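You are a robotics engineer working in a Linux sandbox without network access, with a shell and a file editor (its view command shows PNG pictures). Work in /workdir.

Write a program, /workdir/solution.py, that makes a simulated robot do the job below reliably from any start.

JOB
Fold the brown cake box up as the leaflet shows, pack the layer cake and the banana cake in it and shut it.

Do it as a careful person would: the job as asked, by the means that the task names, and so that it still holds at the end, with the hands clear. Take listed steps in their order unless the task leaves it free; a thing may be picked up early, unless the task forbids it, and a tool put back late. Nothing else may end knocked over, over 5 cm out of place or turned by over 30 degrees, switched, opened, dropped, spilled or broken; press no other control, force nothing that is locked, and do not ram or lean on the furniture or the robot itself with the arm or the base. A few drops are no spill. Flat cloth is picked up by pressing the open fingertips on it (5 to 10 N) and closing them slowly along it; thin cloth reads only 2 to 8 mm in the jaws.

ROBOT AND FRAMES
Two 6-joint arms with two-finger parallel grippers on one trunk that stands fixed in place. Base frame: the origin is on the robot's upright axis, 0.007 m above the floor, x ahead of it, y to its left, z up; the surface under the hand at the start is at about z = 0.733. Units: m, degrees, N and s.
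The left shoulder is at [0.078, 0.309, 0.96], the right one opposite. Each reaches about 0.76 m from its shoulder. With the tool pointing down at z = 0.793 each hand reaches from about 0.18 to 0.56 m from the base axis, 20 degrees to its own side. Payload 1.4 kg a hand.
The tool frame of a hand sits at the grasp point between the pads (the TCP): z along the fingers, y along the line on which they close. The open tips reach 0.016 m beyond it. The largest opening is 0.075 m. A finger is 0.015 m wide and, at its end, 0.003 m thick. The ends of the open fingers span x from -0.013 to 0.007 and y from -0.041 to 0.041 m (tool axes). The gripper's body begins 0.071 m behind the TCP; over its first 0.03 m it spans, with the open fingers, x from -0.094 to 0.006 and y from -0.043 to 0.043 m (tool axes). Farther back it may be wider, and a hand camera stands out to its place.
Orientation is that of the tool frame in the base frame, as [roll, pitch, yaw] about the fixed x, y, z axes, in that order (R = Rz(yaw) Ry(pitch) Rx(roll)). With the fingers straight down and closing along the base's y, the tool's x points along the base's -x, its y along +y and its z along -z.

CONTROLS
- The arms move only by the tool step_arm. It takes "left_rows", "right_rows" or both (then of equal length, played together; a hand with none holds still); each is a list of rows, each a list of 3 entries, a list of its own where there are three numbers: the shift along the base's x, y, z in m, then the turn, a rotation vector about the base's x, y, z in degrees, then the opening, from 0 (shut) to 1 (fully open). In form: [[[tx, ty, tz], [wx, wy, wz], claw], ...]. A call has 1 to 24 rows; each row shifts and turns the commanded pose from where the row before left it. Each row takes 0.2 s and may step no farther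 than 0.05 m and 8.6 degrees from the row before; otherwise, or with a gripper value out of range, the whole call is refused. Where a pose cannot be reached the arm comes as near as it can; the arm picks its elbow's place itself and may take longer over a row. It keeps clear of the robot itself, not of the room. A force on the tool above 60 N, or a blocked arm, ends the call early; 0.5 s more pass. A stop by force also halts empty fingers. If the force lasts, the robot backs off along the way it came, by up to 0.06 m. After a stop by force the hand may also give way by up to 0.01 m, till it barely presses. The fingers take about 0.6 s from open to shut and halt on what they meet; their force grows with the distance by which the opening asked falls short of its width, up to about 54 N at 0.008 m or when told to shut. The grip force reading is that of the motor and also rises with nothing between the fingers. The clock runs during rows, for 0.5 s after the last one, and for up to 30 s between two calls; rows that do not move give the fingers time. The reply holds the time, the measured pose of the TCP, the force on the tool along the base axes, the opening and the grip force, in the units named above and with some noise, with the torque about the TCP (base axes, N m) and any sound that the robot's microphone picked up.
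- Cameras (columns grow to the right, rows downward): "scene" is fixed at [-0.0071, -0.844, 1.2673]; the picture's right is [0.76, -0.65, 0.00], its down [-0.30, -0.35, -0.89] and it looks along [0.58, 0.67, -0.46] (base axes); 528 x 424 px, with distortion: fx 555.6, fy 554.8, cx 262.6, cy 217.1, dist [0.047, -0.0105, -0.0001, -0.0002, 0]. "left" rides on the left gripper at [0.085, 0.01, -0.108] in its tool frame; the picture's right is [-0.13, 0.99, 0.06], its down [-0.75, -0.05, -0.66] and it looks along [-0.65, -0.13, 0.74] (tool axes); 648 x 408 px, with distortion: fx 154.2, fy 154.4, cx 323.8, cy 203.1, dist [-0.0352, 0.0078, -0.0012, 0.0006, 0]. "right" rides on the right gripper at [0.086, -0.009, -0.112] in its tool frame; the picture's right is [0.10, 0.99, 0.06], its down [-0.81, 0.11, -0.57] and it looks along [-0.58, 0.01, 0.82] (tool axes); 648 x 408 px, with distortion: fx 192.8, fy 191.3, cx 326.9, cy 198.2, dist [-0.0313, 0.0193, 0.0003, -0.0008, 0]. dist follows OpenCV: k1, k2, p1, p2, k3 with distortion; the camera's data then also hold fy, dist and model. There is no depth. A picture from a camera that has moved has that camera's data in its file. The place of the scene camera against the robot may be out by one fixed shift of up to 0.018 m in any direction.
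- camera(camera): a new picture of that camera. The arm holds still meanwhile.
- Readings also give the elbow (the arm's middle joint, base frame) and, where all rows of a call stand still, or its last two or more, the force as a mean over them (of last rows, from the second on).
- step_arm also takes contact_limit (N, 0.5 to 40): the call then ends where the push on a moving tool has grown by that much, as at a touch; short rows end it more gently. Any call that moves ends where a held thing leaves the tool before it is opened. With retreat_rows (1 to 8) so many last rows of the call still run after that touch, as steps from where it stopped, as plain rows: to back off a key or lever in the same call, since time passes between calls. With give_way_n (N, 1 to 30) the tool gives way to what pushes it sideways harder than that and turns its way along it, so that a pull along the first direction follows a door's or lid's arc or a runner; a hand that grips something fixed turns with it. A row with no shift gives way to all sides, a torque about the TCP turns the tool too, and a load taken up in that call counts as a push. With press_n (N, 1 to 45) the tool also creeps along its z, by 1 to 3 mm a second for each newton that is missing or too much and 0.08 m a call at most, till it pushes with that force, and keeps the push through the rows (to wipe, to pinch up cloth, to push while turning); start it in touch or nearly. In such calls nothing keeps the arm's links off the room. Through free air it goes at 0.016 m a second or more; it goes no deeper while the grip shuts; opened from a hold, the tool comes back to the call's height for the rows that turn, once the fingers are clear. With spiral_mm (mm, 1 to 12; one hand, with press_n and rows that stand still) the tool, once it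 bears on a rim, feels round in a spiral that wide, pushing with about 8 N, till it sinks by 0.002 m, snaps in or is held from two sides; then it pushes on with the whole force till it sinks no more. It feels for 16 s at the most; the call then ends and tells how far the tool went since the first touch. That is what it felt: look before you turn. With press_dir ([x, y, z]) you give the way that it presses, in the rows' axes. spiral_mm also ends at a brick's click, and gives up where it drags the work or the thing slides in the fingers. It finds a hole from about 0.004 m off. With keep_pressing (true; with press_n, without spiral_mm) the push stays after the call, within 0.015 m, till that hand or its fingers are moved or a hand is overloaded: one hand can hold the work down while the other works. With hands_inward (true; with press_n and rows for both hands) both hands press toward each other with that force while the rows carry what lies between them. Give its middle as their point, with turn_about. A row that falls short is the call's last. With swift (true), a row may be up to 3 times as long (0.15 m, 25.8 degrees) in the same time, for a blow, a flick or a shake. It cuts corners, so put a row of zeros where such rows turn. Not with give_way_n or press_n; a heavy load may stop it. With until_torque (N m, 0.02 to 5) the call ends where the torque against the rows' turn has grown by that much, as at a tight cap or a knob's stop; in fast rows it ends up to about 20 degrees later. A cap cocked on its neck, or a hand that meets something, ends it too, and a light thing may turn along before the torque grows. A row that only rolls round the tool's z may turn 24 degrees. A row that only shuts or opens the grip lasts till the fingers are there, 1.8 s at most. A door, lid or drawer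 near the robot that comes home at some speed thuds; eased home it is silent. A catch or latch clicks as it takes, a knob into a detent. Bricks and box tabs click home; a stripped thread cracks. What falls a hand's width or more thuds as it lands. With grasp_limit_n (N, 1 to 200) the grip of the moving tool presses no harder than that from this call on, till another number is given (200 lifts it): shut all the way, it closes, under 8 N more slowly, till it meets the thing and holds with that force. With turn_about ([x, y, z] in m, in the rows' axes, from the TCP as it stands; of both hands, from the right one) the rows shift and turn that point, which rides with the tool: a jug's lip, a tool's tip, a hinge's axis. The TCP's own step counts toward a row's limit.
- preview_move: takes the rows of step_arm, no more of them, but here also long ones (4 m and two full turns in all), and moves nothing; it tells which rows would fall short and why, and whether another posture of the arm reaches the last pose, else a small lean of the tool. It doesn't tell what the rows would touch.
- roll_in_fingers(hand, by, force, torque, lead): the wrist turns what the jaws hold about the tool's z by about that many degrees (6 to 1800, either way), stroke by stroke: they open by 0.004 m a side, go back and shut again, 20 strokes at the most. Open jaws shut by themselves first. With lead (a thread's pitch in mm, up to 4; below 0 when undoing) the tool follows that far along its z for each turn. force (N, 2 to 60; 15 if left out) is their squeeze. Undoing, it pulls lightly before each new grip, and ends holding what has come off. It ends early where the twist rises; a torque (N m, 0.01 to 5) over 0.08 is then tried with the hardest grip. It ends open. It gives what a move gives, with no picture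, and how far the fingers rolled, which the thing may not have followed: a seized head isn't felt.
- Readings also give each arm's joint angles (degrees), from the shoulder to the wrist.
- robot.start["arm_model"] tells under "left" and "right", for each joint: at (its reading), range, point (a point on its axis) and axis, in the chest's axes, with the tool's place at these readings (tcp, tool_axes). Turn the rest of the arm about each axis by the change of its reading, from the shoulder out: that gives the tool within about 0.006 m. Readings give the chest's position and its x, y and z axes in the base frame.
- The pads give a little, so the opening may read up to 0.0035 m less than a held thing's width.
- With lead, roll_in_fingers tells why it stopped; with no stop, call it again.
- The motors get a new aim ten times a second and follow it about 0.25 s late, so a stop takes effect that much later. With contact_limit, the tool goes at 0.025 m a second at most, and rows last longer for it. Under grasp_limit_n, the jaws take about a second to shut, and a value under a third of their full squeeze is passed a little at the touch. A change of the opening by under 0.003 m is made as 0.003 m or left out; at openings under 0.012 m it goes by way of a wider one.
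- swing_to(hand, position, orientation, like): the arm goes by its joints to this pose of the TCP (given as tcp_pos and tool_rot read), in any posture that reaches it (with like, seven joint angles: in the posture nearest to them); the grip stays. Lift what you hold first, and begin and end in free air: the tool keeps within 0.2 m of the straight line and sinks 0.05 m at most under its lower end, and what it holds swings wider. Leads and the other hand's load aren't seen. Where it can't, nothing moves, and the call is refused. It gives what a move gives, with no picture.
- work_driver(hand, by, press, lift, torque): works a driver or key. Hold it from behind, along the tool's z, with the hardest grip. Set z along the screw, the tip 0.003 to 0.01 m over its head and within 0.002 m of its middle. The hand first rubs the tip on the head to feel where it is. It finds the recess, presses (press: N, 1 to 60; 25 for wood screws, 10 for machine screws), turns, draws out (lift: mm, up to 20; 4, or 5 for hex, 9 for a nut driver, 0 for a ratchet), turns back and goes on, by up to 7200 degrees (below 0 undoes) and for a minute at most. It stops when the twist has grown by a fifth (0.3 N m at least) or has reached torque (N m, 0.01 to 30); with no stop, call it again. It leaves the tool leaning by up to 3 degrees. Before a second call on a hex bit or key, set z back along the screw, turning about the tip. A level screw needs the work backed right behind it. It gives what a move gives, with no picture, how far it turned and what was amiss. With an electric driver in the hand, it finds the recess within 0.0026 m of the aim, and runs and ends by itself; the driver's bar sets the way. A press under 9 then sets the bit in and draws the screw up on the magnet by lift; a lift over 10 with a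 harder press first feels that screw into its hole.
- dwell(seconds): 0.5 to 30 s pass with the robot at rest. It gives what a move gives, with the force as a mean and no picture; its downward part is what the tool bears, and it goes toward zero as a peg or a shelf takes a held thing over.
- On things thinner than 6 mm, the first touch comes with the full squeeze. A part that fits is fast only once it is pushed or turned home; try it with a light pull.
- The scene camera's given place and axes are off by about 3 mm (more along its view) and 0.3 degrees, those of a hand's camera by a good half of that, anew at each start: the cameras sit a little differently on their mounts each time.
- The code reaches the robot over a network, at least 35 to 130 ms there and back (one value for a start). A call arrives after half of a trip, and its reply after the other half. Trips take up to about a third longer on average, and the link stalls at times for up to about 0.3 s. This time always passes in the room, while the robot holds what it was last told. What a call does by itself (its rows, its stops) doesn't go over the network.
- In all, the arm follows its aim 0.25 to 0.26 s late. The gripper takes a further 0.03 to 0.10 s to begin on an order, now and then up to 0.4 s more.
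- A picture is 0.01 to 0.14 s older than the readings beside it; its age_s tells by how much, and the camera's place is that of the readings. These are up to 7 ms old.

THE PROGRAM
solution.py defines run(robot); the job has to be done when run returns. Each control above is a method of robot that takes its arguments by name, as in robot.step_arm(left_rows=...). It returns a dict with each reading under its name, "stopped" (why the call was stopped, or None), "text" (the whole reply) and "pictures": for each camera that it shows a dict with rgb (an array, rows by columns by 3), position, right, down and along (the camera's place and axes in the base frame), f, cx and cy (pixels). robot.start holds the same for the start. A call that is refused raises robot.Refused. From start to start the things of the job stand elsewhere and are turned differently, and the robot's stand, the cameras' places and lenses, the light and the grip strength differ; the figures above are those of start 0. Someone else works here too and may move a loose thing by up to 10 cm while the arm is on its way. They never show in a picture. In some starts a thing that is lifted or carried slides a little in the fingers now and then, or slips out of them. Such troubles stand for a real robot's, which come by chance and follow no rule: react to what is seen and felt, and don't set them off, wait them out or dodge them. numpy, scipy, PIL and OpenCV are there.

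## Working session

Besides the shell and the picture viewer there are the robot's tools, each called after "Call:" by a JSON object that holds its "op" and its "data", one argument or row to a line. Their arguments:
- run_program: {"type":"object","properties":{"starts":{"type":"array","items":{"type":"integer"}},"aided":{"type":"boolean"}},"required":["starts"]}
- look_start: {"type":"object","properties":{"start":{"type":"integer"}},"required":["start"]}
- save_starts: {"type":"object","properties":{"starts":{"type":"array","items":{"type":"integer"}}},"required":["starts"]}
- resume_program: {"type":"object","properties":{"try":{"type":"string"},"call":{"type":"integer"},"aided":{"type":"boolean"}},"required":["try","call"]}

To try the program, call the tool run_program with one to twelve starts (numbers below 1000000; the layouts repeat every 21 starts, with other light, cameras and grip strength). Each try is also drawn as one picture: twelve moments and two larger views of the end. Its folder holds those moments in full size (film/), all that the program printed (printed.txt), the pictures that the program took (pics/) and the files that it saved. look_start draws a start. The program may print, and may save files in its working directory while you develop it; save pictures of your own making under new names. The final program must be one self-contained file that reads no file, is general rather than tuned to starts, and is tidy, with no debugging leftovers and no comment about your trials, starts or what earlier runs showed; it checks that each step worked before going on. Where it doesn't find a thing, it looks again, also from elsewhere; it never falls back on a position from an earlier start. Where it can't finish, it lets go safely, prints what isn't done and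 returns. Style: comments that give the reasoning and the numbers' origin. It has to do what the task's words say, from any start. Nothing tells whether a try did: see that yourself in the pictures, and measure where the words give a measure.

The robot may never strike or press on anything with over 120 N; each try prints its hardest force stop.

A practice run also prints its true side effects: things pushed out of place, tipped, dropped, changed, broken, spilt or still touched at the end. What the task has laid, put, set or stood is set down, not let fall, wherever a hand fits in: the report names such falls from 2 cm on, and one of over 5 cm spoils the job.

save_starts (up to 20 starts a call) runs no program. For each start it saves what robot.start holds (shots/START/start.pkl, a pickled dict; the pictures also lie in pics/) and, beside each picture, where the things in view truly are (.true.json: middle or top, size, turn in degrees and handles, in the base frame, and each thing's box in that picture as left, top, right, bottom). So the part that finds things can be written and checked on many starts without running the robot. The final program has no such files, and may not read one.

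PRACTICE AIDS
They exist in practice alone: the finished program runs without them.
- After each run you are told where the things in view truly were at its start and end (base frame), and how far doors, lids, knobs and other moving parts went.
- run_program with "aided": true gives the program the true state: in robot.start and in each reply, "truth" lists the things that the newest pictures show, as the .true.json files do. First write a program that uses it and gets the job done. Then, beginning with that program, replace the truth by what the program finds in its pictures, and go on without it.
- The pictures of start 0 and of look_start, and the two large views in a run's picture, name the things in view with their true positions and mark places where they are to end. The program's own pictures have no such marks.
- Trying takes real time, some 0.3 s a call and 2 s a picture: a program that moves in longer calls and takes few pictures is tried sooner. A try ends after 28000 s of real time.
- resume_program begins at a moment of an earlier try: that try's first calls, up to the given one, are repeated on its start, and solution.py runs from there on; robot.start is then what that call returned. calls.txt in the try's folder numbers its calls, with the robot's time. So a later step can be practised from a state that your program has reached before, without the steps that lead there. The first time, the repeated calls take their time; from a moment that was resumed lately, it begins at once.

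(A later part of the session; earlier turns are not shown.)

```bash
cd /workdir; ls; ls dev; wc -l dev/*.py; cat dev/kin.py dev/model.py
```

```text
dev
pics
runs
shots
solution.py
start0
b.sh
cal0.py
cal1.py
common.py
e1.py
e2.py
e3.py
e4.py
e5.py
e6.py
e7.py
est.py
fr.py
harness.py
kin.py
lg.py
mock.py
model.py
n.sh
pic.py
rig.py
top.py
x.py
y.py
   63 dev/cal0.py
   27 dev/cal1.py
   19 dev/common.py
   38 dev/e1.py
   22 dev/e2.py
   36 dev/e3.py
   50 dev/e4.py
   49 dev/e5.py
   23 dev/e6.py
   18 dev/e7.py
  160 dev/est.py
   22 dev/fr.py
   39 dev/harness.py
   99 dev/kin.py
   10 dev/lg.py
   22 dev/mock.py
   68 dev/model.py
   20 dev/pic.py
  136 dev/rig.py
   19 dev/top.py
   95 dev/x.py
   97 dev/y.py
 1132 total
import re
import numpy as np
import cv2
from scipy.spatial.transform import Rotation

EX, EY, EZ = np.eye(3)


def unit(v):
    v = np.asarray(v, float)
    return v / (np.linalg.norm(v) + 1e-12)


def rot(axis, degrees):
    return cv2.Rodrigues(unit(axis) * np.radians(degrees))[0]


def rotvec(R):
    """Rotation vector of a matrix, in degrees."""
    return np.degrees(Rotation.from_matrix(R).as_rotvec())


def pose(R=None, p=(0, 0, 0)):
    T = np.eye(4)
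    if R is not None:
        T[:3, :3] = R
    T[:3, 3] = p
    return T


def inv(T):
    return pose(T[:3, :3].T, -T[:3, :3].T @ T[:3, 3])


def apply(T, points):
    return np.asarray(points, float) @ T[:3, :3].T + T[:3, 3]


def blend(A, B, t):
    w = rotvec(B[:3, :3] @ A[:3, :3].T)
    return pose(rot(w, t * np.linalg.norm(w)) @ A[:3, :3], A[:3, 3] + t * (B[:3, 3] - A[:3, 3]))


SIDE = {"left": 1, "right": -1}
SHOULDER_OUT, UPPER, FORE, FORE_UP, WRIST = 0.02, 0.264, 0.245, 0.06, 0.074
TOOL = np.array([0.044, 0.0, 0.1663])
LOW = np.array([-148.0, -88, 14, -88, -88, -118])
HIGH = np.array([148.0, 118, 175, 88, 88, 118])


def foot(hand):
    return np.array([0.06, 0.3 * SIDE[hand], 0.96])


def joints(hand, reply):
    q = reply[hand + "_joint angles"]
    s = -SIDE[hand]
    return np.array([s * q[0], q[1], q[3], q[4], s * (q[5] - 90), s * q[6]])


def chain(hand, q):
    """Tool pose, and a point and the direction of each joint's axis."""
    R1 = rot(EZ, q[0])
    R2 = R1 @ rot(EY, q[1])
    R3 = R2 @ rot(EY, q[2])
    R4 = R3 @ rot(EY, q[3])
    R5 = R4 @ rot(EX, q[4])
    R6 = R5 @ rot(EZ, q[5])
    p1 = foot(hand)
    p2 = p1 + R1[:, 0] * SHOULDER_OUT
    p3 = p2 + R2[:, 2] * UPPER
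    p4 = p3 + R3[:, 2] * FORE - R3[:, 0] * FORE_UP
    p5 = p4 + R4[:, 2] * WRIST
    axes = np.array([EZ, R1[:, 1], R1[:, 1], R1[:, 1], R4[:, 0], R5[:, 2]])
    return pose(R6, p5 + R6 @ TOOL), np.array([p1, p2, p3, p4, p5, p5]), axes


def solve(hand, T):
    """Joint angles for a tool pose (elbow up, wrist unflipped) and how many degrees are left to the nearest stop."""
    R = T[:3, :3]
    w = T[:3, 3] - R @ TOOL - foot(hand)
    q1 = np.degrees(np.arctan2(w[1], w[0]))
    M = rot(EZ, -q1) @ R
    pitch = np.arctan2(M[0, 2], M[2, 2]) % (2 * np.pi)
    q5 = -np.degrees(np.arcsin(np.clip(M[1, 2], -1, 1)))
    q6 = np.degrees(np.arctan2(M[1, 0], M[1, 1]))
    r = np.hypot(w[0], w[1]) - SHOULDER_OUT - WRIST * np.sin(pitch)
    z = w[2] - WRIST * np.cos(pitch)
    fore = np.hypot(FORE, FORE_UP)
    c = (r * r + z * z - UPPER ** 2 - fore ** 2) / (2 * UPPER * fore)
    bend = np.arccos(np.clip(c, -1, 1))
    q2 = np.arctan2(r, z) - np.arctan2(fore * np.sin(bend), UPPER + fore * np.cos(bend))
    q3 = bend + np.arctan2(FORE_UP, FORE)
    q = np.array([q1, *np.degrees([q2, q3, pitch - q2 - q3]), q5, q6])
    return q, min((q - LOW).min(), (HIGH - q).min()) - 100 * max(c - 1, 0)


def read_pose(hand, reply):
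    return pose(Rotation.from_euler("xyz", reply[hand + "_tool_rot"], degrees=True).as_matrix(), reply[hand + "_tcp_pos"])


CARD = 0.003


def build_blank():
    """Each panel as (parent, a point of its crease, the crease's axis, outline), lying flat, in mm."""
    def both(half):
        return half + [(-u, v) for u, v in reversed(half)]
    panels = {
        "base": (None, (0, 0), EX, both([(91.4, -81.5), (91.4, 81.5)])),
        "front": ("base", (0, 81.5), EX, both([(92.7, 81.5), (92.7, 134.5)])),
        "top": ("front", (0, 134.5), EX, both([(89.3, 134.5), (89.3, 141.3)])),
        "inner": ("top", (0, 141.3), EX, both([(89, 141.3), (86.3, 193.2), (67.5, 193.2), (66, 196.3), (35.5, 196.3), (34, 193.2)])),
        "back": ("base", (0, -81.5), -EX, both([(92.7, -134.5), (92.7, -81.5)])),
        "lid": ("back", (0, -134.5), -EX, both([(87, -287.2), (87, -134.5)])),
        "flap": ("lid", (0, -287.2), -EX, both([(71, -333), (83, -287.2)])),
    }
    for s, name in ((-1, "near "), (1, "far ")):
        ear = [(95, 78.3), (142.5, 78.3), (142.5, 119), (133.3, 139.3), (95, 139.3)]
        wing = [(87, -283), (132.2, -264.5), (132.2, -191.5), (120.5, -168.5), (105.5, -150.5), (87, -139.7)]
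        panels[name + "side"] = ("base", (s * 91.4, 0), -s * EY, [(s * u, v) for u, v in ((91.4, -78.3), (144.8, -78.3), (144.8, 78.3), (91.4, 78.3))][::s])
        panels[name + "front ear"] = (name + "side", (0, 78.3), EX, [(s * u, v) for u, v in ear][::s])
        panels[name + "back ear"] = (name + "side", (0, -78.3), -EX, [(s * u, -v) for u, v in ear][::-s])
        panels[name + "wing"] = ("lid", (s * 87, 0), -s * EY, [(s * u, v) for u, v in wing][::s])
    return {name: (parent, np.array([*at, 0]) / 1000, axis, np.array([[u, v, 0] for u, v in outline]) / 1000)
            for name, (parent, at, axis, outline) in panels.items()}


PANELS = build_blank()
CREASES = [name for name in PANELS if name != "base"]


def panel_frames(angles):
    """For each panel, the move from its flat place to its folded one, in the box's frame."""
    frames = {"base": np.eye(4)}
    for name in CREASES:
        parent, at, axis, _ = PANELS[name]
        R = rot(axis, angles.get(name, 0.0))
        frames[name] = frames[parent] @ pose(R, at - R @ at)
    return frames


def within(outline, points):
    """Which of the points (u, v) lie inside a panel's outline."""
    a, b = outline[:, None, :2], np.roll(outline, -1, 0)[:, None, :2]
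    u, v = points[:, 0], points[:, 1]
    straddles = (a[..., 1] > v) != (b[..., 1] > v)
    cut = a[..., 0] + (v - a[..., 1]) * (b[..., 0] - a[..., 0]) / (b[..., 1] - a[..., 1] + 1e-12)
    return (straddles & (u < cut)).sum(0) % 2 == 1


def edge_marks(spacing=0.006):
    """Points along each panel's cut edges, with the edge's outward direction."""
    marks = {}
    for name, (_, _, _, outline) in PANELS.items():
        points, outward = [], []
        for a, b in zip(outline, np.roll(outline, -1, 0)):
            n = int(np.linalg.norm(b - a) / spacing)
            points += [a + (b - a) * (i + 0.5) / n for i in range(n)]
            outward += [np.cross(unit(b - a), EZ)] * n
        points, outward = np.array(points), np.array(outward)
        joined = np.any([within(p[3], points + 0.0005 * outward) for p in PANELS.values()], 0)
        marks[name] = points, outward, joined
    return marks


MARKS = edge_marks()
```

```bash
cd /workdir; cat dev/rig.py dev/harness.py dev/x.py
```

```text
STIFF = np.array([80.0, 80, 80, 10, 10, 10])
TIP = np.array([0, 0, 0.016])
JAWS = 0.075


def aim(z, y):
    """Tool axes with the fingers along z, closing as nearly along y as that allows."""
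    z = unit(z)
    y = unit(np.asarray(y, float) - np.dot(y, z) * z)
    return np.column_stack([np.cross(y, z), y, z])


def placed(R, point, at=TIP):
    """The tool pose that puts the tool's point `at` on `point`."""
    return pose(R, np.asarray(point, float) - R @ at)


class Rig:
    def __init__(self, robot):
        self.robot, self.belief = robot, Belief()
        self.reply = robot.start
        self.command = {h: read_pose(h, robot.start) for h in SIDE}
        self.goal = dict(self.command)
        self.push = {h: np.zeros(3) for h in SIDE}
        self.contact = {h: TIP for h in SIDE}
        self.trim = {h: np.zeros(6) for h in SIDE}
        self.gap = {h: JAWS for h in SIDE}

    def q(self, hand):
        return joints(hand, self.reply)

    def tool(self, hand):
        return self.belief.correction(hand, self.q(hand)) @ read_pose(hand, self.reply)

    def view(self, name):
        return View(name, self.robot.camera(camera=name)["pictures"][name], {h: self.q(h) for h in SIDE})

    def joints_for(self, hand, T):
        q, room = solve(hand, T)
        for _ in range(2):
            q, room = solve(hand, inv(self.belief.correction(hand, q)) @ T)
        return q, room

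    def order(self, hand, T, push):
        q, room = self.joints_for(hand, T)
        if room < (0 if MOCK else -6): raise RuntimeError('MARGIN %s %s' % (hand, np.round(q)))
        M, points, axes = chain(hand, q)
        torque = np.cross(axes, apply(M, self.contact[hand]) - points) @ push
        return chain(hand, np.clip(q + self.trim[hand] + np.degrees(torque / STIFF), LOW + 0.5, HIGH - 0.5))[0]

    def move(self, hand, path=None, gap=None, push=None, speed=0.15, **options):
        return self.moves({hand: (path, gap, push)}, speed, **options)

    def moves(self, plans, speed=0.15, **options):
        """Each hand goes through its poses, openings and pushes; the hands keep in step, pose by pose."""
        legs = max(len(p) if isinstance(p, list) else 1 for plan in plans.values() for p in plan)
        def spread(value, now):
            return value if isinstance(value, list) else [now if value is None else value] * legs
        plans = {h: list(zip(spread(T, self.goal[h]), spread(g, self.gap[h]), spread(f, self.push[h]))) for h, (T, g, f) in plans.items()}
        steps = []
        for leg in range(legs):
            n = 1
            for h in plans:
                A, T = self.goal[h], plans[h][leg][0]
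                n = max(n, np.linalg.norm((T - A)[:3, 3]) / (0.2 * speed), np.linalg.norm(rotvec(T[:3, :3] @ A[:3, :3].T)) / min(7.5, 80 * speed),
                        np.linalg.norm(plans[h][leg][2] - self.push[h]) / 2.5)
            for t in np.linspace(0, 1, int(np.ceil(n)) + 1)[1:]:
                steps.append({})
                for h in plans:
                    T, gap, push = plans[h][leg]
                    steps[-1][h] = (self.order(h, blend(self.goal[h], T, t), self.push[h] + (push - self.push[h]) * t), self.gap[h] + (gap - self.gap[h]) * t)
            for h in plans:
                self.goal[h], self.gap[h], self.push[h] = plans[h][leg]
        return self.play(steps, options)

    def play(self, steps, options):
        """Sends orders as rows. The robot forgets its order when it stops early, so the rest is then sent anew."""
        self.slipped = False
        while steps:
            rows, owner = {h: [] for h in steps[0]}, []
            for i, step in enumerate(steps):
                change = {h: ((M - self.command[h])[:3, 3], rotvec(M[:3, :3] @ self.command[h][:3, :3].T)) for h, (M, _) in step.items()}
                k = 1 + int(max(max(np.linalg.norm(shift) / 0.049, np.linalg.norm(turn) / 8.5) for shift, turn in change.values()))
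                if len(owner) + k > 24:
                    break
                owner += [i] * k
                for h, (shift, turn) in change.items():
                    rows[h] += [[(shift / k).tolist(), (turn / k).tolist(), float(np.clip(step[h][1] / JAWS, 0, 1))]] * k
                    self.command[h] = step[h][0]
            self.reply = r = self.robot.step_arm(**{h + "_rows": rows[h] for h in rows}, **options)
            extra = [l for l in r['text'].split('\n') if not l.startswith(('left_', 'right_', 'chest', 'time_s')) and 'joints allow' not in l]
            if extra: OUT.append('LEFT' if 'left the tool' in extra[0] else str(extra))
            done = owner[-1] + 1
            self.troubles = getattr(self, 'troubles', 0) + bool(r['stopped'] and "left the tool" not in r["stopped"])
            if r["stopped"] and ("left the tool" in r["stopped"] or "force on" in r["stopped"]) and self.troubles < 5:
                self.slipped = True
                self.command.update({h: read_pose(h, r) for h in rows})
                done = owner[min(int(re.search(r"row (\d+)", r["stopped"])[1]), len(owner)) - 1]
            elif r['stopped'] or 'would meet' in r['text']: raise RuntimeError('anomaly')
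            elif 'out of reach' in r['text']:
                for h in rows:
                    felt = self.felt_order(h)
                    OUT.append('felt-cmd %s felt-read %s' % (np.round((felt - self.command[h])[:3, 3] * 1000), np.round((felt - read_pose(h, r))[:3, 3] * 1000)))
                    self.command[h] = min((self.command[h], read_pose(h, r)), key=lambda M: np.linalg.norm((M - felt)[:3, 3]))
            steps = steps[done:]
        return self.reply

    def felt_order(self, hand):
        """The pose that the motors strive for: the force readings are their springs' pull toward it."""
        q = self.q(hand)
        M, points, axes = chain(hand, q)
        torque = np.cross(axes, M[:3, 3] - points) @ self.reply[hand + "_wrist_force"] + axes @ self.reply[hand + "_wrist_torque"]
        return chain(hand, q - np.degrees(torque / STIFF))[0]

    def travel(self, hand, T, gap=None, height=None):
        """Goes up, across by the joints (so the wrist turns the way that its stops allow) and down."""
        A, B = self.goal[hand].copy(), T.copy()
        for M in (A, B):
            M[2, 3] = max(M[2, 3], self.belief.box()[2, 3] + (height or 0.1))
        a, b = (self.joints_for(hand, M)[0] for M in (A, B))
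        way = []
        for t in np.linspace(0, 1, int(np.abs(b - a).max() / 20) + 2):
            way.append(chain(hand, solve(hand, A)[0] * (1 - t) + solve(hand, B)[0] * t)[0])
            way[-1][2, 3] = max(way[-1][2, 3], min(A[2, 3], B[2, 3]))
        return self.move(hand, way + [T], [self.gap[hand]] + [self.gap[hand] if gap is None else gap] * len(way), speed=0.2)

    def settle(self, hand, within=0.0008, rounds=4):
        """Trims the order till the hand, in free air, is where it should be."""
        for _ in range(rounds):
            miss = apply(self.tool(hand), TIP) - apply(self.goal[hand], TIP)
            if np.linalg.norm(miss) < within:
                break
            self.trim[hand] = np.clip(self.trim[hand] + self.joints_for(hand, self.goal[hand])[0] - solve(hand, read_pose(hand, self.reply))[0], -2.5, 2.5)
            self.move(hand)

import pickle, traceback, time
class Rec:
    """Development only: records every call and reply."""
    def __init__(self, robot):
        self.r = robot; self.start = robot.start; self.Refused = robot.Refused
        self.log = [('start', {}, robot.start)]
        self.last = robot.start
    def __getattr__(self, name):
        def f(**kw):
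            out = getattr(self.r, name)(**kw)
            self.log.append((name, kw, out)); self.last = out
            return out
        return f
    def truth(self):
        return {x['name'].replace('brown cake box ', ''): x for x in self.last.get('truth', [])}
NOTES = []
REC = None
OUT = []
def note(*a):
    a = (*OUT, *a); OUT.clear()
    NOTES.append('[%d] ' % (len(REC.log) - 1) + ' '.join(str(np.round(x, 4)) if isinstance(x, (np.ndarray, float)) else str(x) for x in a))
SHORT = {'right side': 'RS', 'left side': 'LS', 'right front ear': 'RFE', 'left front ear': 'LFE', 'right back ear': 'RBE', 'left back ear': 'LBE',
         'front wall': 'FW', 'wall top': 'WT', 'inner wall': 'IW', 'back wall': 'BW', 'lid': 'LID', 'right lid wing': 'RW', 'left lid wing': 'LW', 'lid flap': 'FL'}
def tstate():
    th = REC.truth(); b = th.get('brown cake box')
    s = 'box %s %s t%s ' % (b['centre'], b['yaw'], b['tilt']) if b else ''
    return s + ' '.join('%s=%.0f' % (v, th[k]['now']) for k, v in SHORT.items() if k in th and abs(th[k]['now']) > 0.4)
def run(robot):
    global REC
    REC = Rec(robot)
    np.set_printoptions(precision=4, suppress=True, linewidth=200)
    try:
        main(REC)
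    except Exception:
        import sys; e = sys.exc_info(); note('EXC', repr(e[1]), ' < '.join('%s:%d' % (f.name, f.lineno) for f in traceback.extract_tb(e[2])[:0:-1])); print(NOTES[-1])
    finally:
        pickle.dump(REC.log, open('log.pkl', 'wb'))
        open('notes.txt', 'w').write('\n'.join(NOTES) + '\n')

def tbox():
    th = REC.truth(); b = th['brown cake box']; yaw = b['yaw'] + 180
    yaw = (yaw + 180) % 360 - 180
    pts = [(np.array(th[k]['pivot']) - b['centre'], a) for k, a in (('left side', 0), ('front wall', 90), ('right side', 180), ('back wall', 270)) if k in th]
    d = [((np.degrees(np.arctan2(p[1], p[0])) - a - yaw + 180) % 360 - 180) for p, a in pts]
    return np.r_[np.array(b['centre']) * 1000, 0, 0, yaw + np.sum(d) / (len(d) + 1)]
def mm(*p): return np.array(p, float) / 1000
def say(rig, h, s, pt=TIP, B=None):
    B = rig.B if B is None else B
    note(s, h[0], 'goal', np.round(apply(inv(B) @ rig.goal[h], pt) * 1000).astype(int), 'is', np.round(apply(inv(B) @ rig.tool(h), pt) * 1000, 1),
         'w', round(rig.reply[h + '_grip_width'] * 1000, 1), tstate())
def calibrate(robot):
    rig = Rig(robot); bel = rig.belief
    bel.x[bel.BOX] = tbox()
    q = {h: rig.q(h) for h in SIDE}
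    for n in ('scene', 'right', 'left'):
        bel.update([View(n, robot.start['pictures'][n], q)])
    D = np.diag([-1., 1, -1]); res = []
    for h in ('left', 'right'):
        rig.goal[h] = home = rig.tool(h)
    rig.move('right', pose(D, [0.3, -0.42, 0.92]))
    for h in ('left', 'right'):
        b = bel.box()[:3, 3] + [0, 0.1 if h == 'left' else -0.08, 0]
        az = np.degrees(np.arctan2(*(b - foot(h))[1::-1]))
        for yaw, pitch, roll, z, back in [(0, -10, 0, .15, .06), (60, -5, 25, .08, .04), (50, -25, -25, .12, .05), (-60, -5, -25, .09, .04), (-50, -25, 25, .07, .08), (0, 15, 0, .08, .1)]:
            R = rot(EZ, az) @ rot(EY, pitch) @ rot(EX, roll) @ rot(EZ, yaw) @ D
            T = pose(R, b + [0, 0, z] - back * rot(EZ, az)[:, 0])
            for _ in range(40):
                qq, m = rig.joints_for(h, T)
                if m > 6 and qq[2] > 50: break
                T[:3, 3] -= 0.01 * rot(EZ, az)[:, 0]
            rig.move(h, T, speed=0.2)
            res.append('%d/%d' % bel.update([rig.view(h)]))
        rig.move(h, pose(D, [0.33, 0.2 * SIDE[h], 0.9]))
    note(' '.join(res)); note('box', np.round(bel.x[bel.BOX], 1), 'true', np.round(tbox(), 1))
    rig.B = bel.box()
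    return rig
def seq(rig, h, label, moves, pt, key):
    out = []
    for kw in moves:
        rig.move(h, **kw); p = apply(inv(rig.B) @ rig.tool(h), pt) * 1000; th = REC.truth()
        out.append('(%.1f %.0f %.1f)%s' % (*p, '%.0f' % th[key]['now'] if key in th else '?'))
    note(label, ' '.join(out), tstate())

TK = {'near side':'right side','far side':'left side','near front ear':'right front ear','far front ear':'left front ear','near back ear':'right back ear','far back ear':'left back ear',
      'front':'front wall','top':'wall top','inner':'inner wall','back':'back wall','lid':'lid','near wing':'right lid wing','far wing':'left lid wing','flap':'lid flap'}
Z3 = np.zeros(3)
sind = lambda a: np.sin(np.radians(a)); cosd = lambda a: np.cos(np.radians(a))
def tnow(k):
    for cam in ('right', 'scene', 'left', None):
        th = REC.truth()
        if TK[k] in th: return th[TK[k]]['now']
        if cam and not MOCK: REC.camera(camera=cam)
    return -99
def sync(rig):
    if 'brown cake box' not in REC.truth(): rig.view('scene')
    if not hasattr(rig, 'off'): rig.off = rig.belief.x[rig.belief.BOX] - tbox()
    rig.belief.x[rig.belief.BOX] = tbox() + rig.off
    if MOCK and hasattr(rig, 'want'): rig.belief.x[rig.belief.BOX][[0, 1, 5]] = rig.want
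    rig.B = rig.belief.box()
MOCK = False
def drag(rig, h, x, y, yaw, rounds=3):
    out = []
    for i in range(rounds):
        sync(rig); b = rig.belief.x[rig.belief.BOX]; out.append(str(np.round(b[[0, 1, 5]], 1)))
        if np.hypot(b[0] - x, b[1] - y) < 6 and abs(b[5] - yaw) < 3: break
        G = placed(aim([0, 0, -1], [0, 1, 0]), mm(0, -62, 2)); up = pose(None, mm(0, 0, 30))
        B1 = pose(rot(EZ, yaw), mm(x, y, b[2]))
        rig.move(h, up @ rig.B @ G, 0.075); rig.move(h, [rig.B @ G] * 2, push=[Z3, -3 * EZ], speed=0.06)
        d = (B1 @ G - rig.B @ G)[:3, 3]
        rig.move(h, pose(None, 0.008 * unit(d)) @ B1 @ G, speed=0.06)
        rig.move(h, up @ B1 @ G, push=Z3); rig.want = (x, y, yaw)
    note('drag', *out)
def crease(rig, name, along):
    """Frame on a flat-lying crease: x outward, z up."""
    _, at, axis, _ = PANELS[name]
    return rig.B @ pose(np.column_stack([np.cross(EZ, axis), -axis, EZ]), at + np.abs(axis) * along / 1000)
def lift(rig, h, name, along, L, s, rock=26):
    sync(rig); C = crease(rig, name, along); out = []
    keys = [name] + (['inner'] if name == 'top' else [])
    def log(t): out.append('%s:%s(w%.0f,%.0fN)' % (t, '/'.join('%.0f' % tnow(k) for k in keys), rig.reply[h + '_grip_width'] * 1000, rig.reply[h + '_grip_force']))
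    def T(th, o, z, at): return C @ placed(aim([sind(th), 0, -cosd(th)], [s, 0, 0]), mm(o, 0, z), at)
    outer = lambda g, up=0: mm(0, s * g / 2, 16 - up); inner = lambda g: mm(0, -s * g / 2, 16)
    G = min(75, L + 22)
    rig.move(h, T(-2.3, L + 3, 70, outer(G)), G / 1000); rig.move(h, T(-2.3, L + 3, 6, outer(G)), speed=0.08); rig.settle(h); rig.view(h)
    rig.contact[h] = inner(G - 25)
    rig.move(h, [T(-2.3, L + 3, 0, outer(G))] * 2, push=[Z3, -25 * EZ]); rig.contact[h] = inner(G - 7)
    rig.move(h, T(-2.3, L + 7 - G, 3, inner(G - 6)), 0, grasp_limit_n=12); log('shut')
    g = max(rig.reply[h + '_grip_width'] * 1000, L)
    rig.move(h, [T(th, L - g, 3, inner(g)) for th in np.linspace(0, rock, 6)[1:]]); log('rock')
    rig.gap[h] = max(rig.reply[h + '_grip_width'], 0.05)
    rig.move(h, push=-3 * EZ, gap=rig.gap[h] + 0.001, grasp_limit_n=200); rig.contact[h] = TIP
    rig.move(h, T(0, L + 5, 6, outer(75)), 0.075, Z3); log('free')
    rig.move(h, T(0, L + 5, 70, outer(75))); note(name, *out); sync(rig)
```

```bash
cd /workdir; cat dev/y.py dev/e7.py
```

```text
def flip_for(rig, h, make):
    return max((1, -1), key=lambda s: min(rig.joints_for(h, T)[1] for T in make(s)))
def fold(rig, h, name, along, L, final=152, strokes=2, rock=28, to=None):
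    sync(rig); out = OUT; C = crease(rig, name, along)
    keys = [name] + (['inner'] if name == 'top' else [])
    def log(t): out.append('%s:%s(w%.0f,%.0fN)' % (t, '/'.join('%.0f' % tnow(k) for k in keys), rig.reply[h + '_grip_width'] * 1000, rig.reply[h + '_grip_force']))
    s = flip_for(rig, h, lambda s: [C @ placed(aim([sind(t), 0, -cosd(t)], [s, 0, 0]), Z3) for t in (0, 30)])
    def T(th, o, z, at): return crease(rig, name, along) @ placed(aim([sind(th), 0, -cosd(th)], [s, 0, 0]), mm(o, 0, z), at)
    outer = lambda g, up=0: mm(0, s * g / 2, 16 - up); inner = lambda g: mm(0, -s * g / 2, 16)
    G = min(75, L + 22)
    rig.travel(h, T(-2.3, L + 3, 60, outer(G)), G / 1000); rig.move(h, T(-2.3, L + 3, 6, outer(G)), speed=0.08); rig.settle(h); rig.view(h)
    for k in range(strokes):
        rig.contact[h] = inner(G - 25)
        rig.move(h, [T(-2.3, L + 3, 0, outer(G))] * 2, push=[Z3, -25 * EZ]); rig.contact[h] = inner(G - 7)
        rig.move(h, T(-2.3, L + 7 - G, 3, inner(G - 6)), 0, grasp_limit_n=10); 
        g = max(rig.reply[h + '_grip_width'] * 1000, L)
        if rig.reply[h + '_grip_width'] < 0.03 and not MOCK: break
        rig.move(h, [T(th, L - g, 3, inner(g)) for th in np.linspace(0, rock, 6)[1:]]); log('rock')
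        rig.gap[h] = max(rig.reply[h + '_grip_width'], 0.04)
        w = rig.gap[h] * 1000
        rig.move(h, [T(rock, L - g, 3, inner(w)), T(rock, L - g, 3, inner(w + 5)), T(rock, L - g + 4, 5, inner(75)), T(0, L + 8, 6, outer(75))], [w / 1000 + 0.003, w / 1000 + 0.006, 0.075, 0.075], [-20 * EZ, -12 * EZ, Z3, Z3], grasp_limit_n=200)
        rig.contact[h] = TIP; log('free'); sync(rig); rig.move(h, T(-2.3, L + 3, 5, outer(G)), G / 1000); rig.settle(h, 0.0015)
    p0 = max(sum(tnow(k) for k in keys), 15); H = L * sind(p0) - 3; fork = lambda phi: H / np.tan(np.radians(phi)) + 3 / sind(phi)
    rig.move(h, T(0, L * cosd(p0) + 1, 3, outer(L + 6)), (L + 6) / 1000, -6 * EZ)
    part = np.linspace(p0, 90, 12)
    rig.move(h, [T(0, L * cosd(p) + 1.5 * sind(p), L * sind(p), outer(fork(p), H)) for p in part], [fork(p) / 1000 for p in part], [-(7 - p / 20) * EZ for p in part], speed=0.06); log('fork'); rig.move(h, gap=0); log('shut')
    sync(rig); z = apply(inv(rig.B) @ rig.tool(h), TIP)[2] * 1000; out.append('z%.0f' % z)
    up = lambda th: T(th, -z * sind(th), z * cosd(th), TIP)
    rig.move(h, [up(t) for t in np.linspace(0, rock, 4)]); rig.reply = rig.robot.dwell(seconds=3); log('over')
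    if not final: return s
    rig.move(h, up(0)); rig.move(h, T(0, 0, z, inner(40)), 0.04, Z3); log('rest'); sync(rig)
    if to:
        carry(rig, h, *to, v=along); rig.travel(h, T(0, -43, 20, inner(75)), 0.075, 0.07)
    d, r = 43, 21
    rig.contact[h] = inner(50)
    rig.move(h, [T(0, -d, 20, inner(75)), T(0, -d, 8, inner(75))], 0.075); rig.settle(h); sync(rig); rig.move(h, [T(0, -d, 3, inner(75))] * 2, 0.075, [Z3, -22 * EZ])
    rig.move(h, [T(0, -d, 3, inner(g)) for g in (68, 61, 54, 47)], [g / 1000 for g in (68, 61, 54, 47)]); log('up')
    def at(phi):
        e = np.array([d + r * cosd(phi) + 1.5 * sind(phi), r * sind(phi) - 1.5 * cosd(phi) - 1.5]); g = np.linalg.norm(e)
        return T(np.degrees(np.arctan2(e[1], e[0])), -d, 3, inner(g)), g / 1000
    rig.contact[h] = inner(30)
    P = [(T(t, -d, 3, inner(d * cosd(t) + 2)), (d * cosd(t) + 2) / 1000) for t in (7, 14, 21)] + [at(p) for p in np.linspace(120, final, 4)]
    rig.move(h, [p[0] for p in P], [p[1] for p in P]); log('fold'); P.append(at(final + (0 if MOCK else np.clip(final - tnow(name), -10, 20)))); rig.contact[h] = TIP; rig.move(h, *P[-1], -(40 if 'side' in name else 25) * EZ); rig.reply = rig.robot.dwell(seconds=8); log('held')
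    rig.move(h, [p[0] for p in P[::-1]] + [T(0, -d, 3, inner(60))] * 2, [p[1] for p in P[::-1]] + [0.06] * 2, [-22 * EZ] * 9 + [Z3]); rig.contact[h] = TIP
    rig.move(h, T(0, -d, 80, inner(60))); log('rest'); note(name, tstate())
def carry(rig, h, x, y, yaw, v=-50):
    sync(rig); b = rig.belief.x[rig.belief.BOX]; B1 = pose(rot(EZ, yaw), mm(x, y, b[2])); up = pose(None, mm(0, 0, 60))
    G = lambda s: placed(aim([0, 0, -1], [s, 0, 0]), mm(-91.4, v, 14))
    G = G(flip_for(rig, h, lambda s: [rig.B @ G(s), B1 @ G(s)]))
    rig.travel(h, rig.B @ G, 0.07, 0.08); rig.move(h, gap=0); G = pose(None, mm(0, 0, 3)) @ G
    rig.move(h, [blend(rig.B, B1, t) @ G for t in (0.25, 0.5, 0.75, 1)], speed=0.08); rig.settle(h, 0.002); rig.move(h, gap=0.07); rig.move(h, up @ B1 @ G)
    rig.want = (x, y, yaw); sync(rig); note('carry', np.round(rig.belief.x[rig.belief.BOX][[0, 1, 5]], 1))
def ear(rig, h, name, final=135):
    sync(rig); su, sv = (-1 if 'near' in name else 1), (1 if 'front' in name else -1); out = []
    def T(a, z, s):
        d = np.array([-su * sind(a), sv * cosd(a), 0])
        return rig.B @ placed(aim(-EZ, s * np.cross(d, EZ)), mm(su * 91.4, sv * 78.3, z) + 0.042 * d)
    s = flip_for(rig, h, lambda s: [T(15, 25, s), T(final, 25, s)])
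    rig.travel(h, T(15, 25, s), 0.065); rig.view(h); rig.move(h, gap=0)
    rig.move(h, [T(a, 25, s) for a in np.linspace(15, final, 18)], push=-3 * EZ); rig.reply = rig.robot.dwell(seconds=6); a = tnow(name); f = tstate()
    rig.move(h, [T(a, 25, s) for a in np.linspace(final, 80, 8)]); rig.move(h, gap=0.02, push=Z3); rig.move(h, T(80, 80, s)); note(name, 'at', a, tstate())

def front(rig):
    h = 'left'; U = -22; s = fold(rig, h, 'top', U, 58.7, None, 3)
    def log(t): OUT.append('%s:%.0f/%.0f/%.0f(w%.0f,%.0fN)' % (t, tnow('front'), tnow('top'), tnow('inner'), rig.reply[h + '_grip_width'] * 1000, rig.reply[h + '_grip_force']))
    RH = aim([0.2, 0.8, -1], [-1, 0, 0])
    rig.travel('right', rig.B @ placed(RH, mm(0, -35, 20)), 0); rig.move('right', [rig.B @ placed(RH, mm(0, -35, 5))] * 2, push=[Z3, -25 * EZ]); rig.view('right')
    F = lambda a, tot: panel_frames(dict(front=a, top=tot / 2, inner=tot / 2))
    G = inv(rig.B @ F(0, 118)['inner']) @ rig.goal[h]; n = lambda a: rig.B[:3, :3] @ [0, -sind(a), cosd(a)]
    for A in ((5, 10, 20, 30), (40, 50), (60, 70)):
        rig.move(h, [rig.B @ F(a, 115 - 1.25 * a)['inner'] @ G for a in A], push=[n(a) * (a - 10) / 9 for a in A]); log('raise')
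    rig.reply = rig.robot.dwell(seconds=5); rig.view('right')
    rig.move(h, rig.B @ F(40, 58)['inner'] @ G, push=Z3); rig.move(h, gap=0.06); log('rest'); rig.move(h, rig.goal[h] @ pose(None, mm(0, 0, -40)))
    note(tstate()); sync(rig)
    def T(t, v, z, g): return rig.B @ placed(aim([0, -sind(t), -cosd(t)], [0, s, 0]), mm(U / 2, v, z), mm(0, s * g / 2, 16))
    B = lambda a, r=30: (81.5 + r * cosd(a) + 1.5 * sind(a), r * sind(a) - 1.5 * cosd(a))
    rig.move(h, [T(30, 190, 100, 75), T(58, 190, 50, 75), T(58, 150, 28, 75), T(58, *B(28), 75)], 0.075); log('in'); rig.view('scene')
    for A in ((36, 44, 52, 60), (68, 76, 84, 90)):
        rig.move(h, [T(58, *B(a), 75) for a in A], push=[n(a) * (a - 25) / 8 for a in A]); log('push')
    rig.view('scene'); rig.view('right')
    down = 1
    for tot in (55, 70, 85, 100, 115, 130, 145, 160):
        e = apply(F(90, tot)['inner'], mm(0, 141.3 + 32, -1.5))[1:] * 1000; z = min(28, e[1]); g = np.hypot(83 - e[0], e[1] - z)
        rig.move(h, T(np.degrees(np.arcsin((e[1] - z) / g)), 83, z, g), g / 1000, n(90) * 6 - EZ * down, speed=0.04); log('roll%d' % tot)
        b = apply(inv(rig.B) @ rig.tool(h), mm(0, s * g / 2, 16)) * 1000; OUT.append('B%.0f,%.0f d%.1f' % (b[1], b[2], down)); down = np.clip(down + 0.8 + 0.3 * (b[2] - z), 0, 18)
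        if tot in (100, 145): rig.view('scene'); rig.view('right'); note(tstate())
    rig.move(h, T(0, 83, 24, 10), 0.011); log('near'); rig.move(h, gap=0.008); log('pinch'); rig.move(h, gap=0); log('pinch')
    rig.move(h, gap=0.016, push=Z3); log('open'); rig.move(h, T(0, 83, 8, 10)); rig.move(h, gap=0); log('pinch'); rig.move(h, gap=0.04); log('open')
    rig.move(h, T(15, 83, 80, 10)); rig.view('right'); rig.view('scene'); note(tstate())
    rig.move('right', push=Z3); rig.move('right', pose(None, mm(0, 0, 100)) @ rig.goal['right'])
D = np.diag([-1., 1, -1])
def hold(rig, h, u, v, F=15):
    R = aim([0.2, -0.6 * SIDE[h], -1], [-SIDE[h] * -1, 0, 0]); sync(rig)
    rig.travel(h, rig.B @ placed(R, mm(u, v, 20)), 0); rig.move(h, [rig.B @ placed(R, mm(u, v, 5))] * 2, push=[Z3, -F * EZ])
def away(rig, h):
    rig.move(h, push=Z3); rig.travel(h, pose(D, [0.33, 0.33 * SIDE[h], 0.9]))
def main(robot):
    rig = calibrate(robot); sync(rig); away(rig, 'left'); P = (400, -25, 0)
    if not MOCK: note({k: v for k, v in robot.preview_move(left_rows=[[[0,0,0],[0,0,0],1]]).items() if k != 'truth'})
    fold(rig, 'right', 'near side', -30, 53.4, 148, to=(412, -170, 0))
    fold(rig, 'right', 'far side', -55, 53.4, 148)
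    carry(rig, 'right', *P)
    away(rig, 'right'); hold(rig, 'left', -20, 175)
    for n in ('far back ear', 'near back ear'): ear(rig, 'right', n, 140)
    hold(rig, 'right', 0, -200); rig.move('left', push=Z3)
    for n in ('far front ear', 'near front ear'): ear(rig, 'left', n, 118)
    away(rig, 'right')
    front(rig)
    away(rig, 'left')
    fold(rig, 'right', 'near wing', -228, 45.2, strokes=4)
    fold(rig, 'right', 'far wing', -228, 45.2, strokes=1, rock=40)
    fold(rig, 'right', 'flap', 0, 45.8, 160)
    rig.view('scene'); note(tstate())
    pickle.dump({k: v for k, v in vars(rig).items() if k not in ('robot', 'belief')} | dict(x=rig.belief.x, cov=rig.belief.cov), open('rig.pkl', 'wb'))
```

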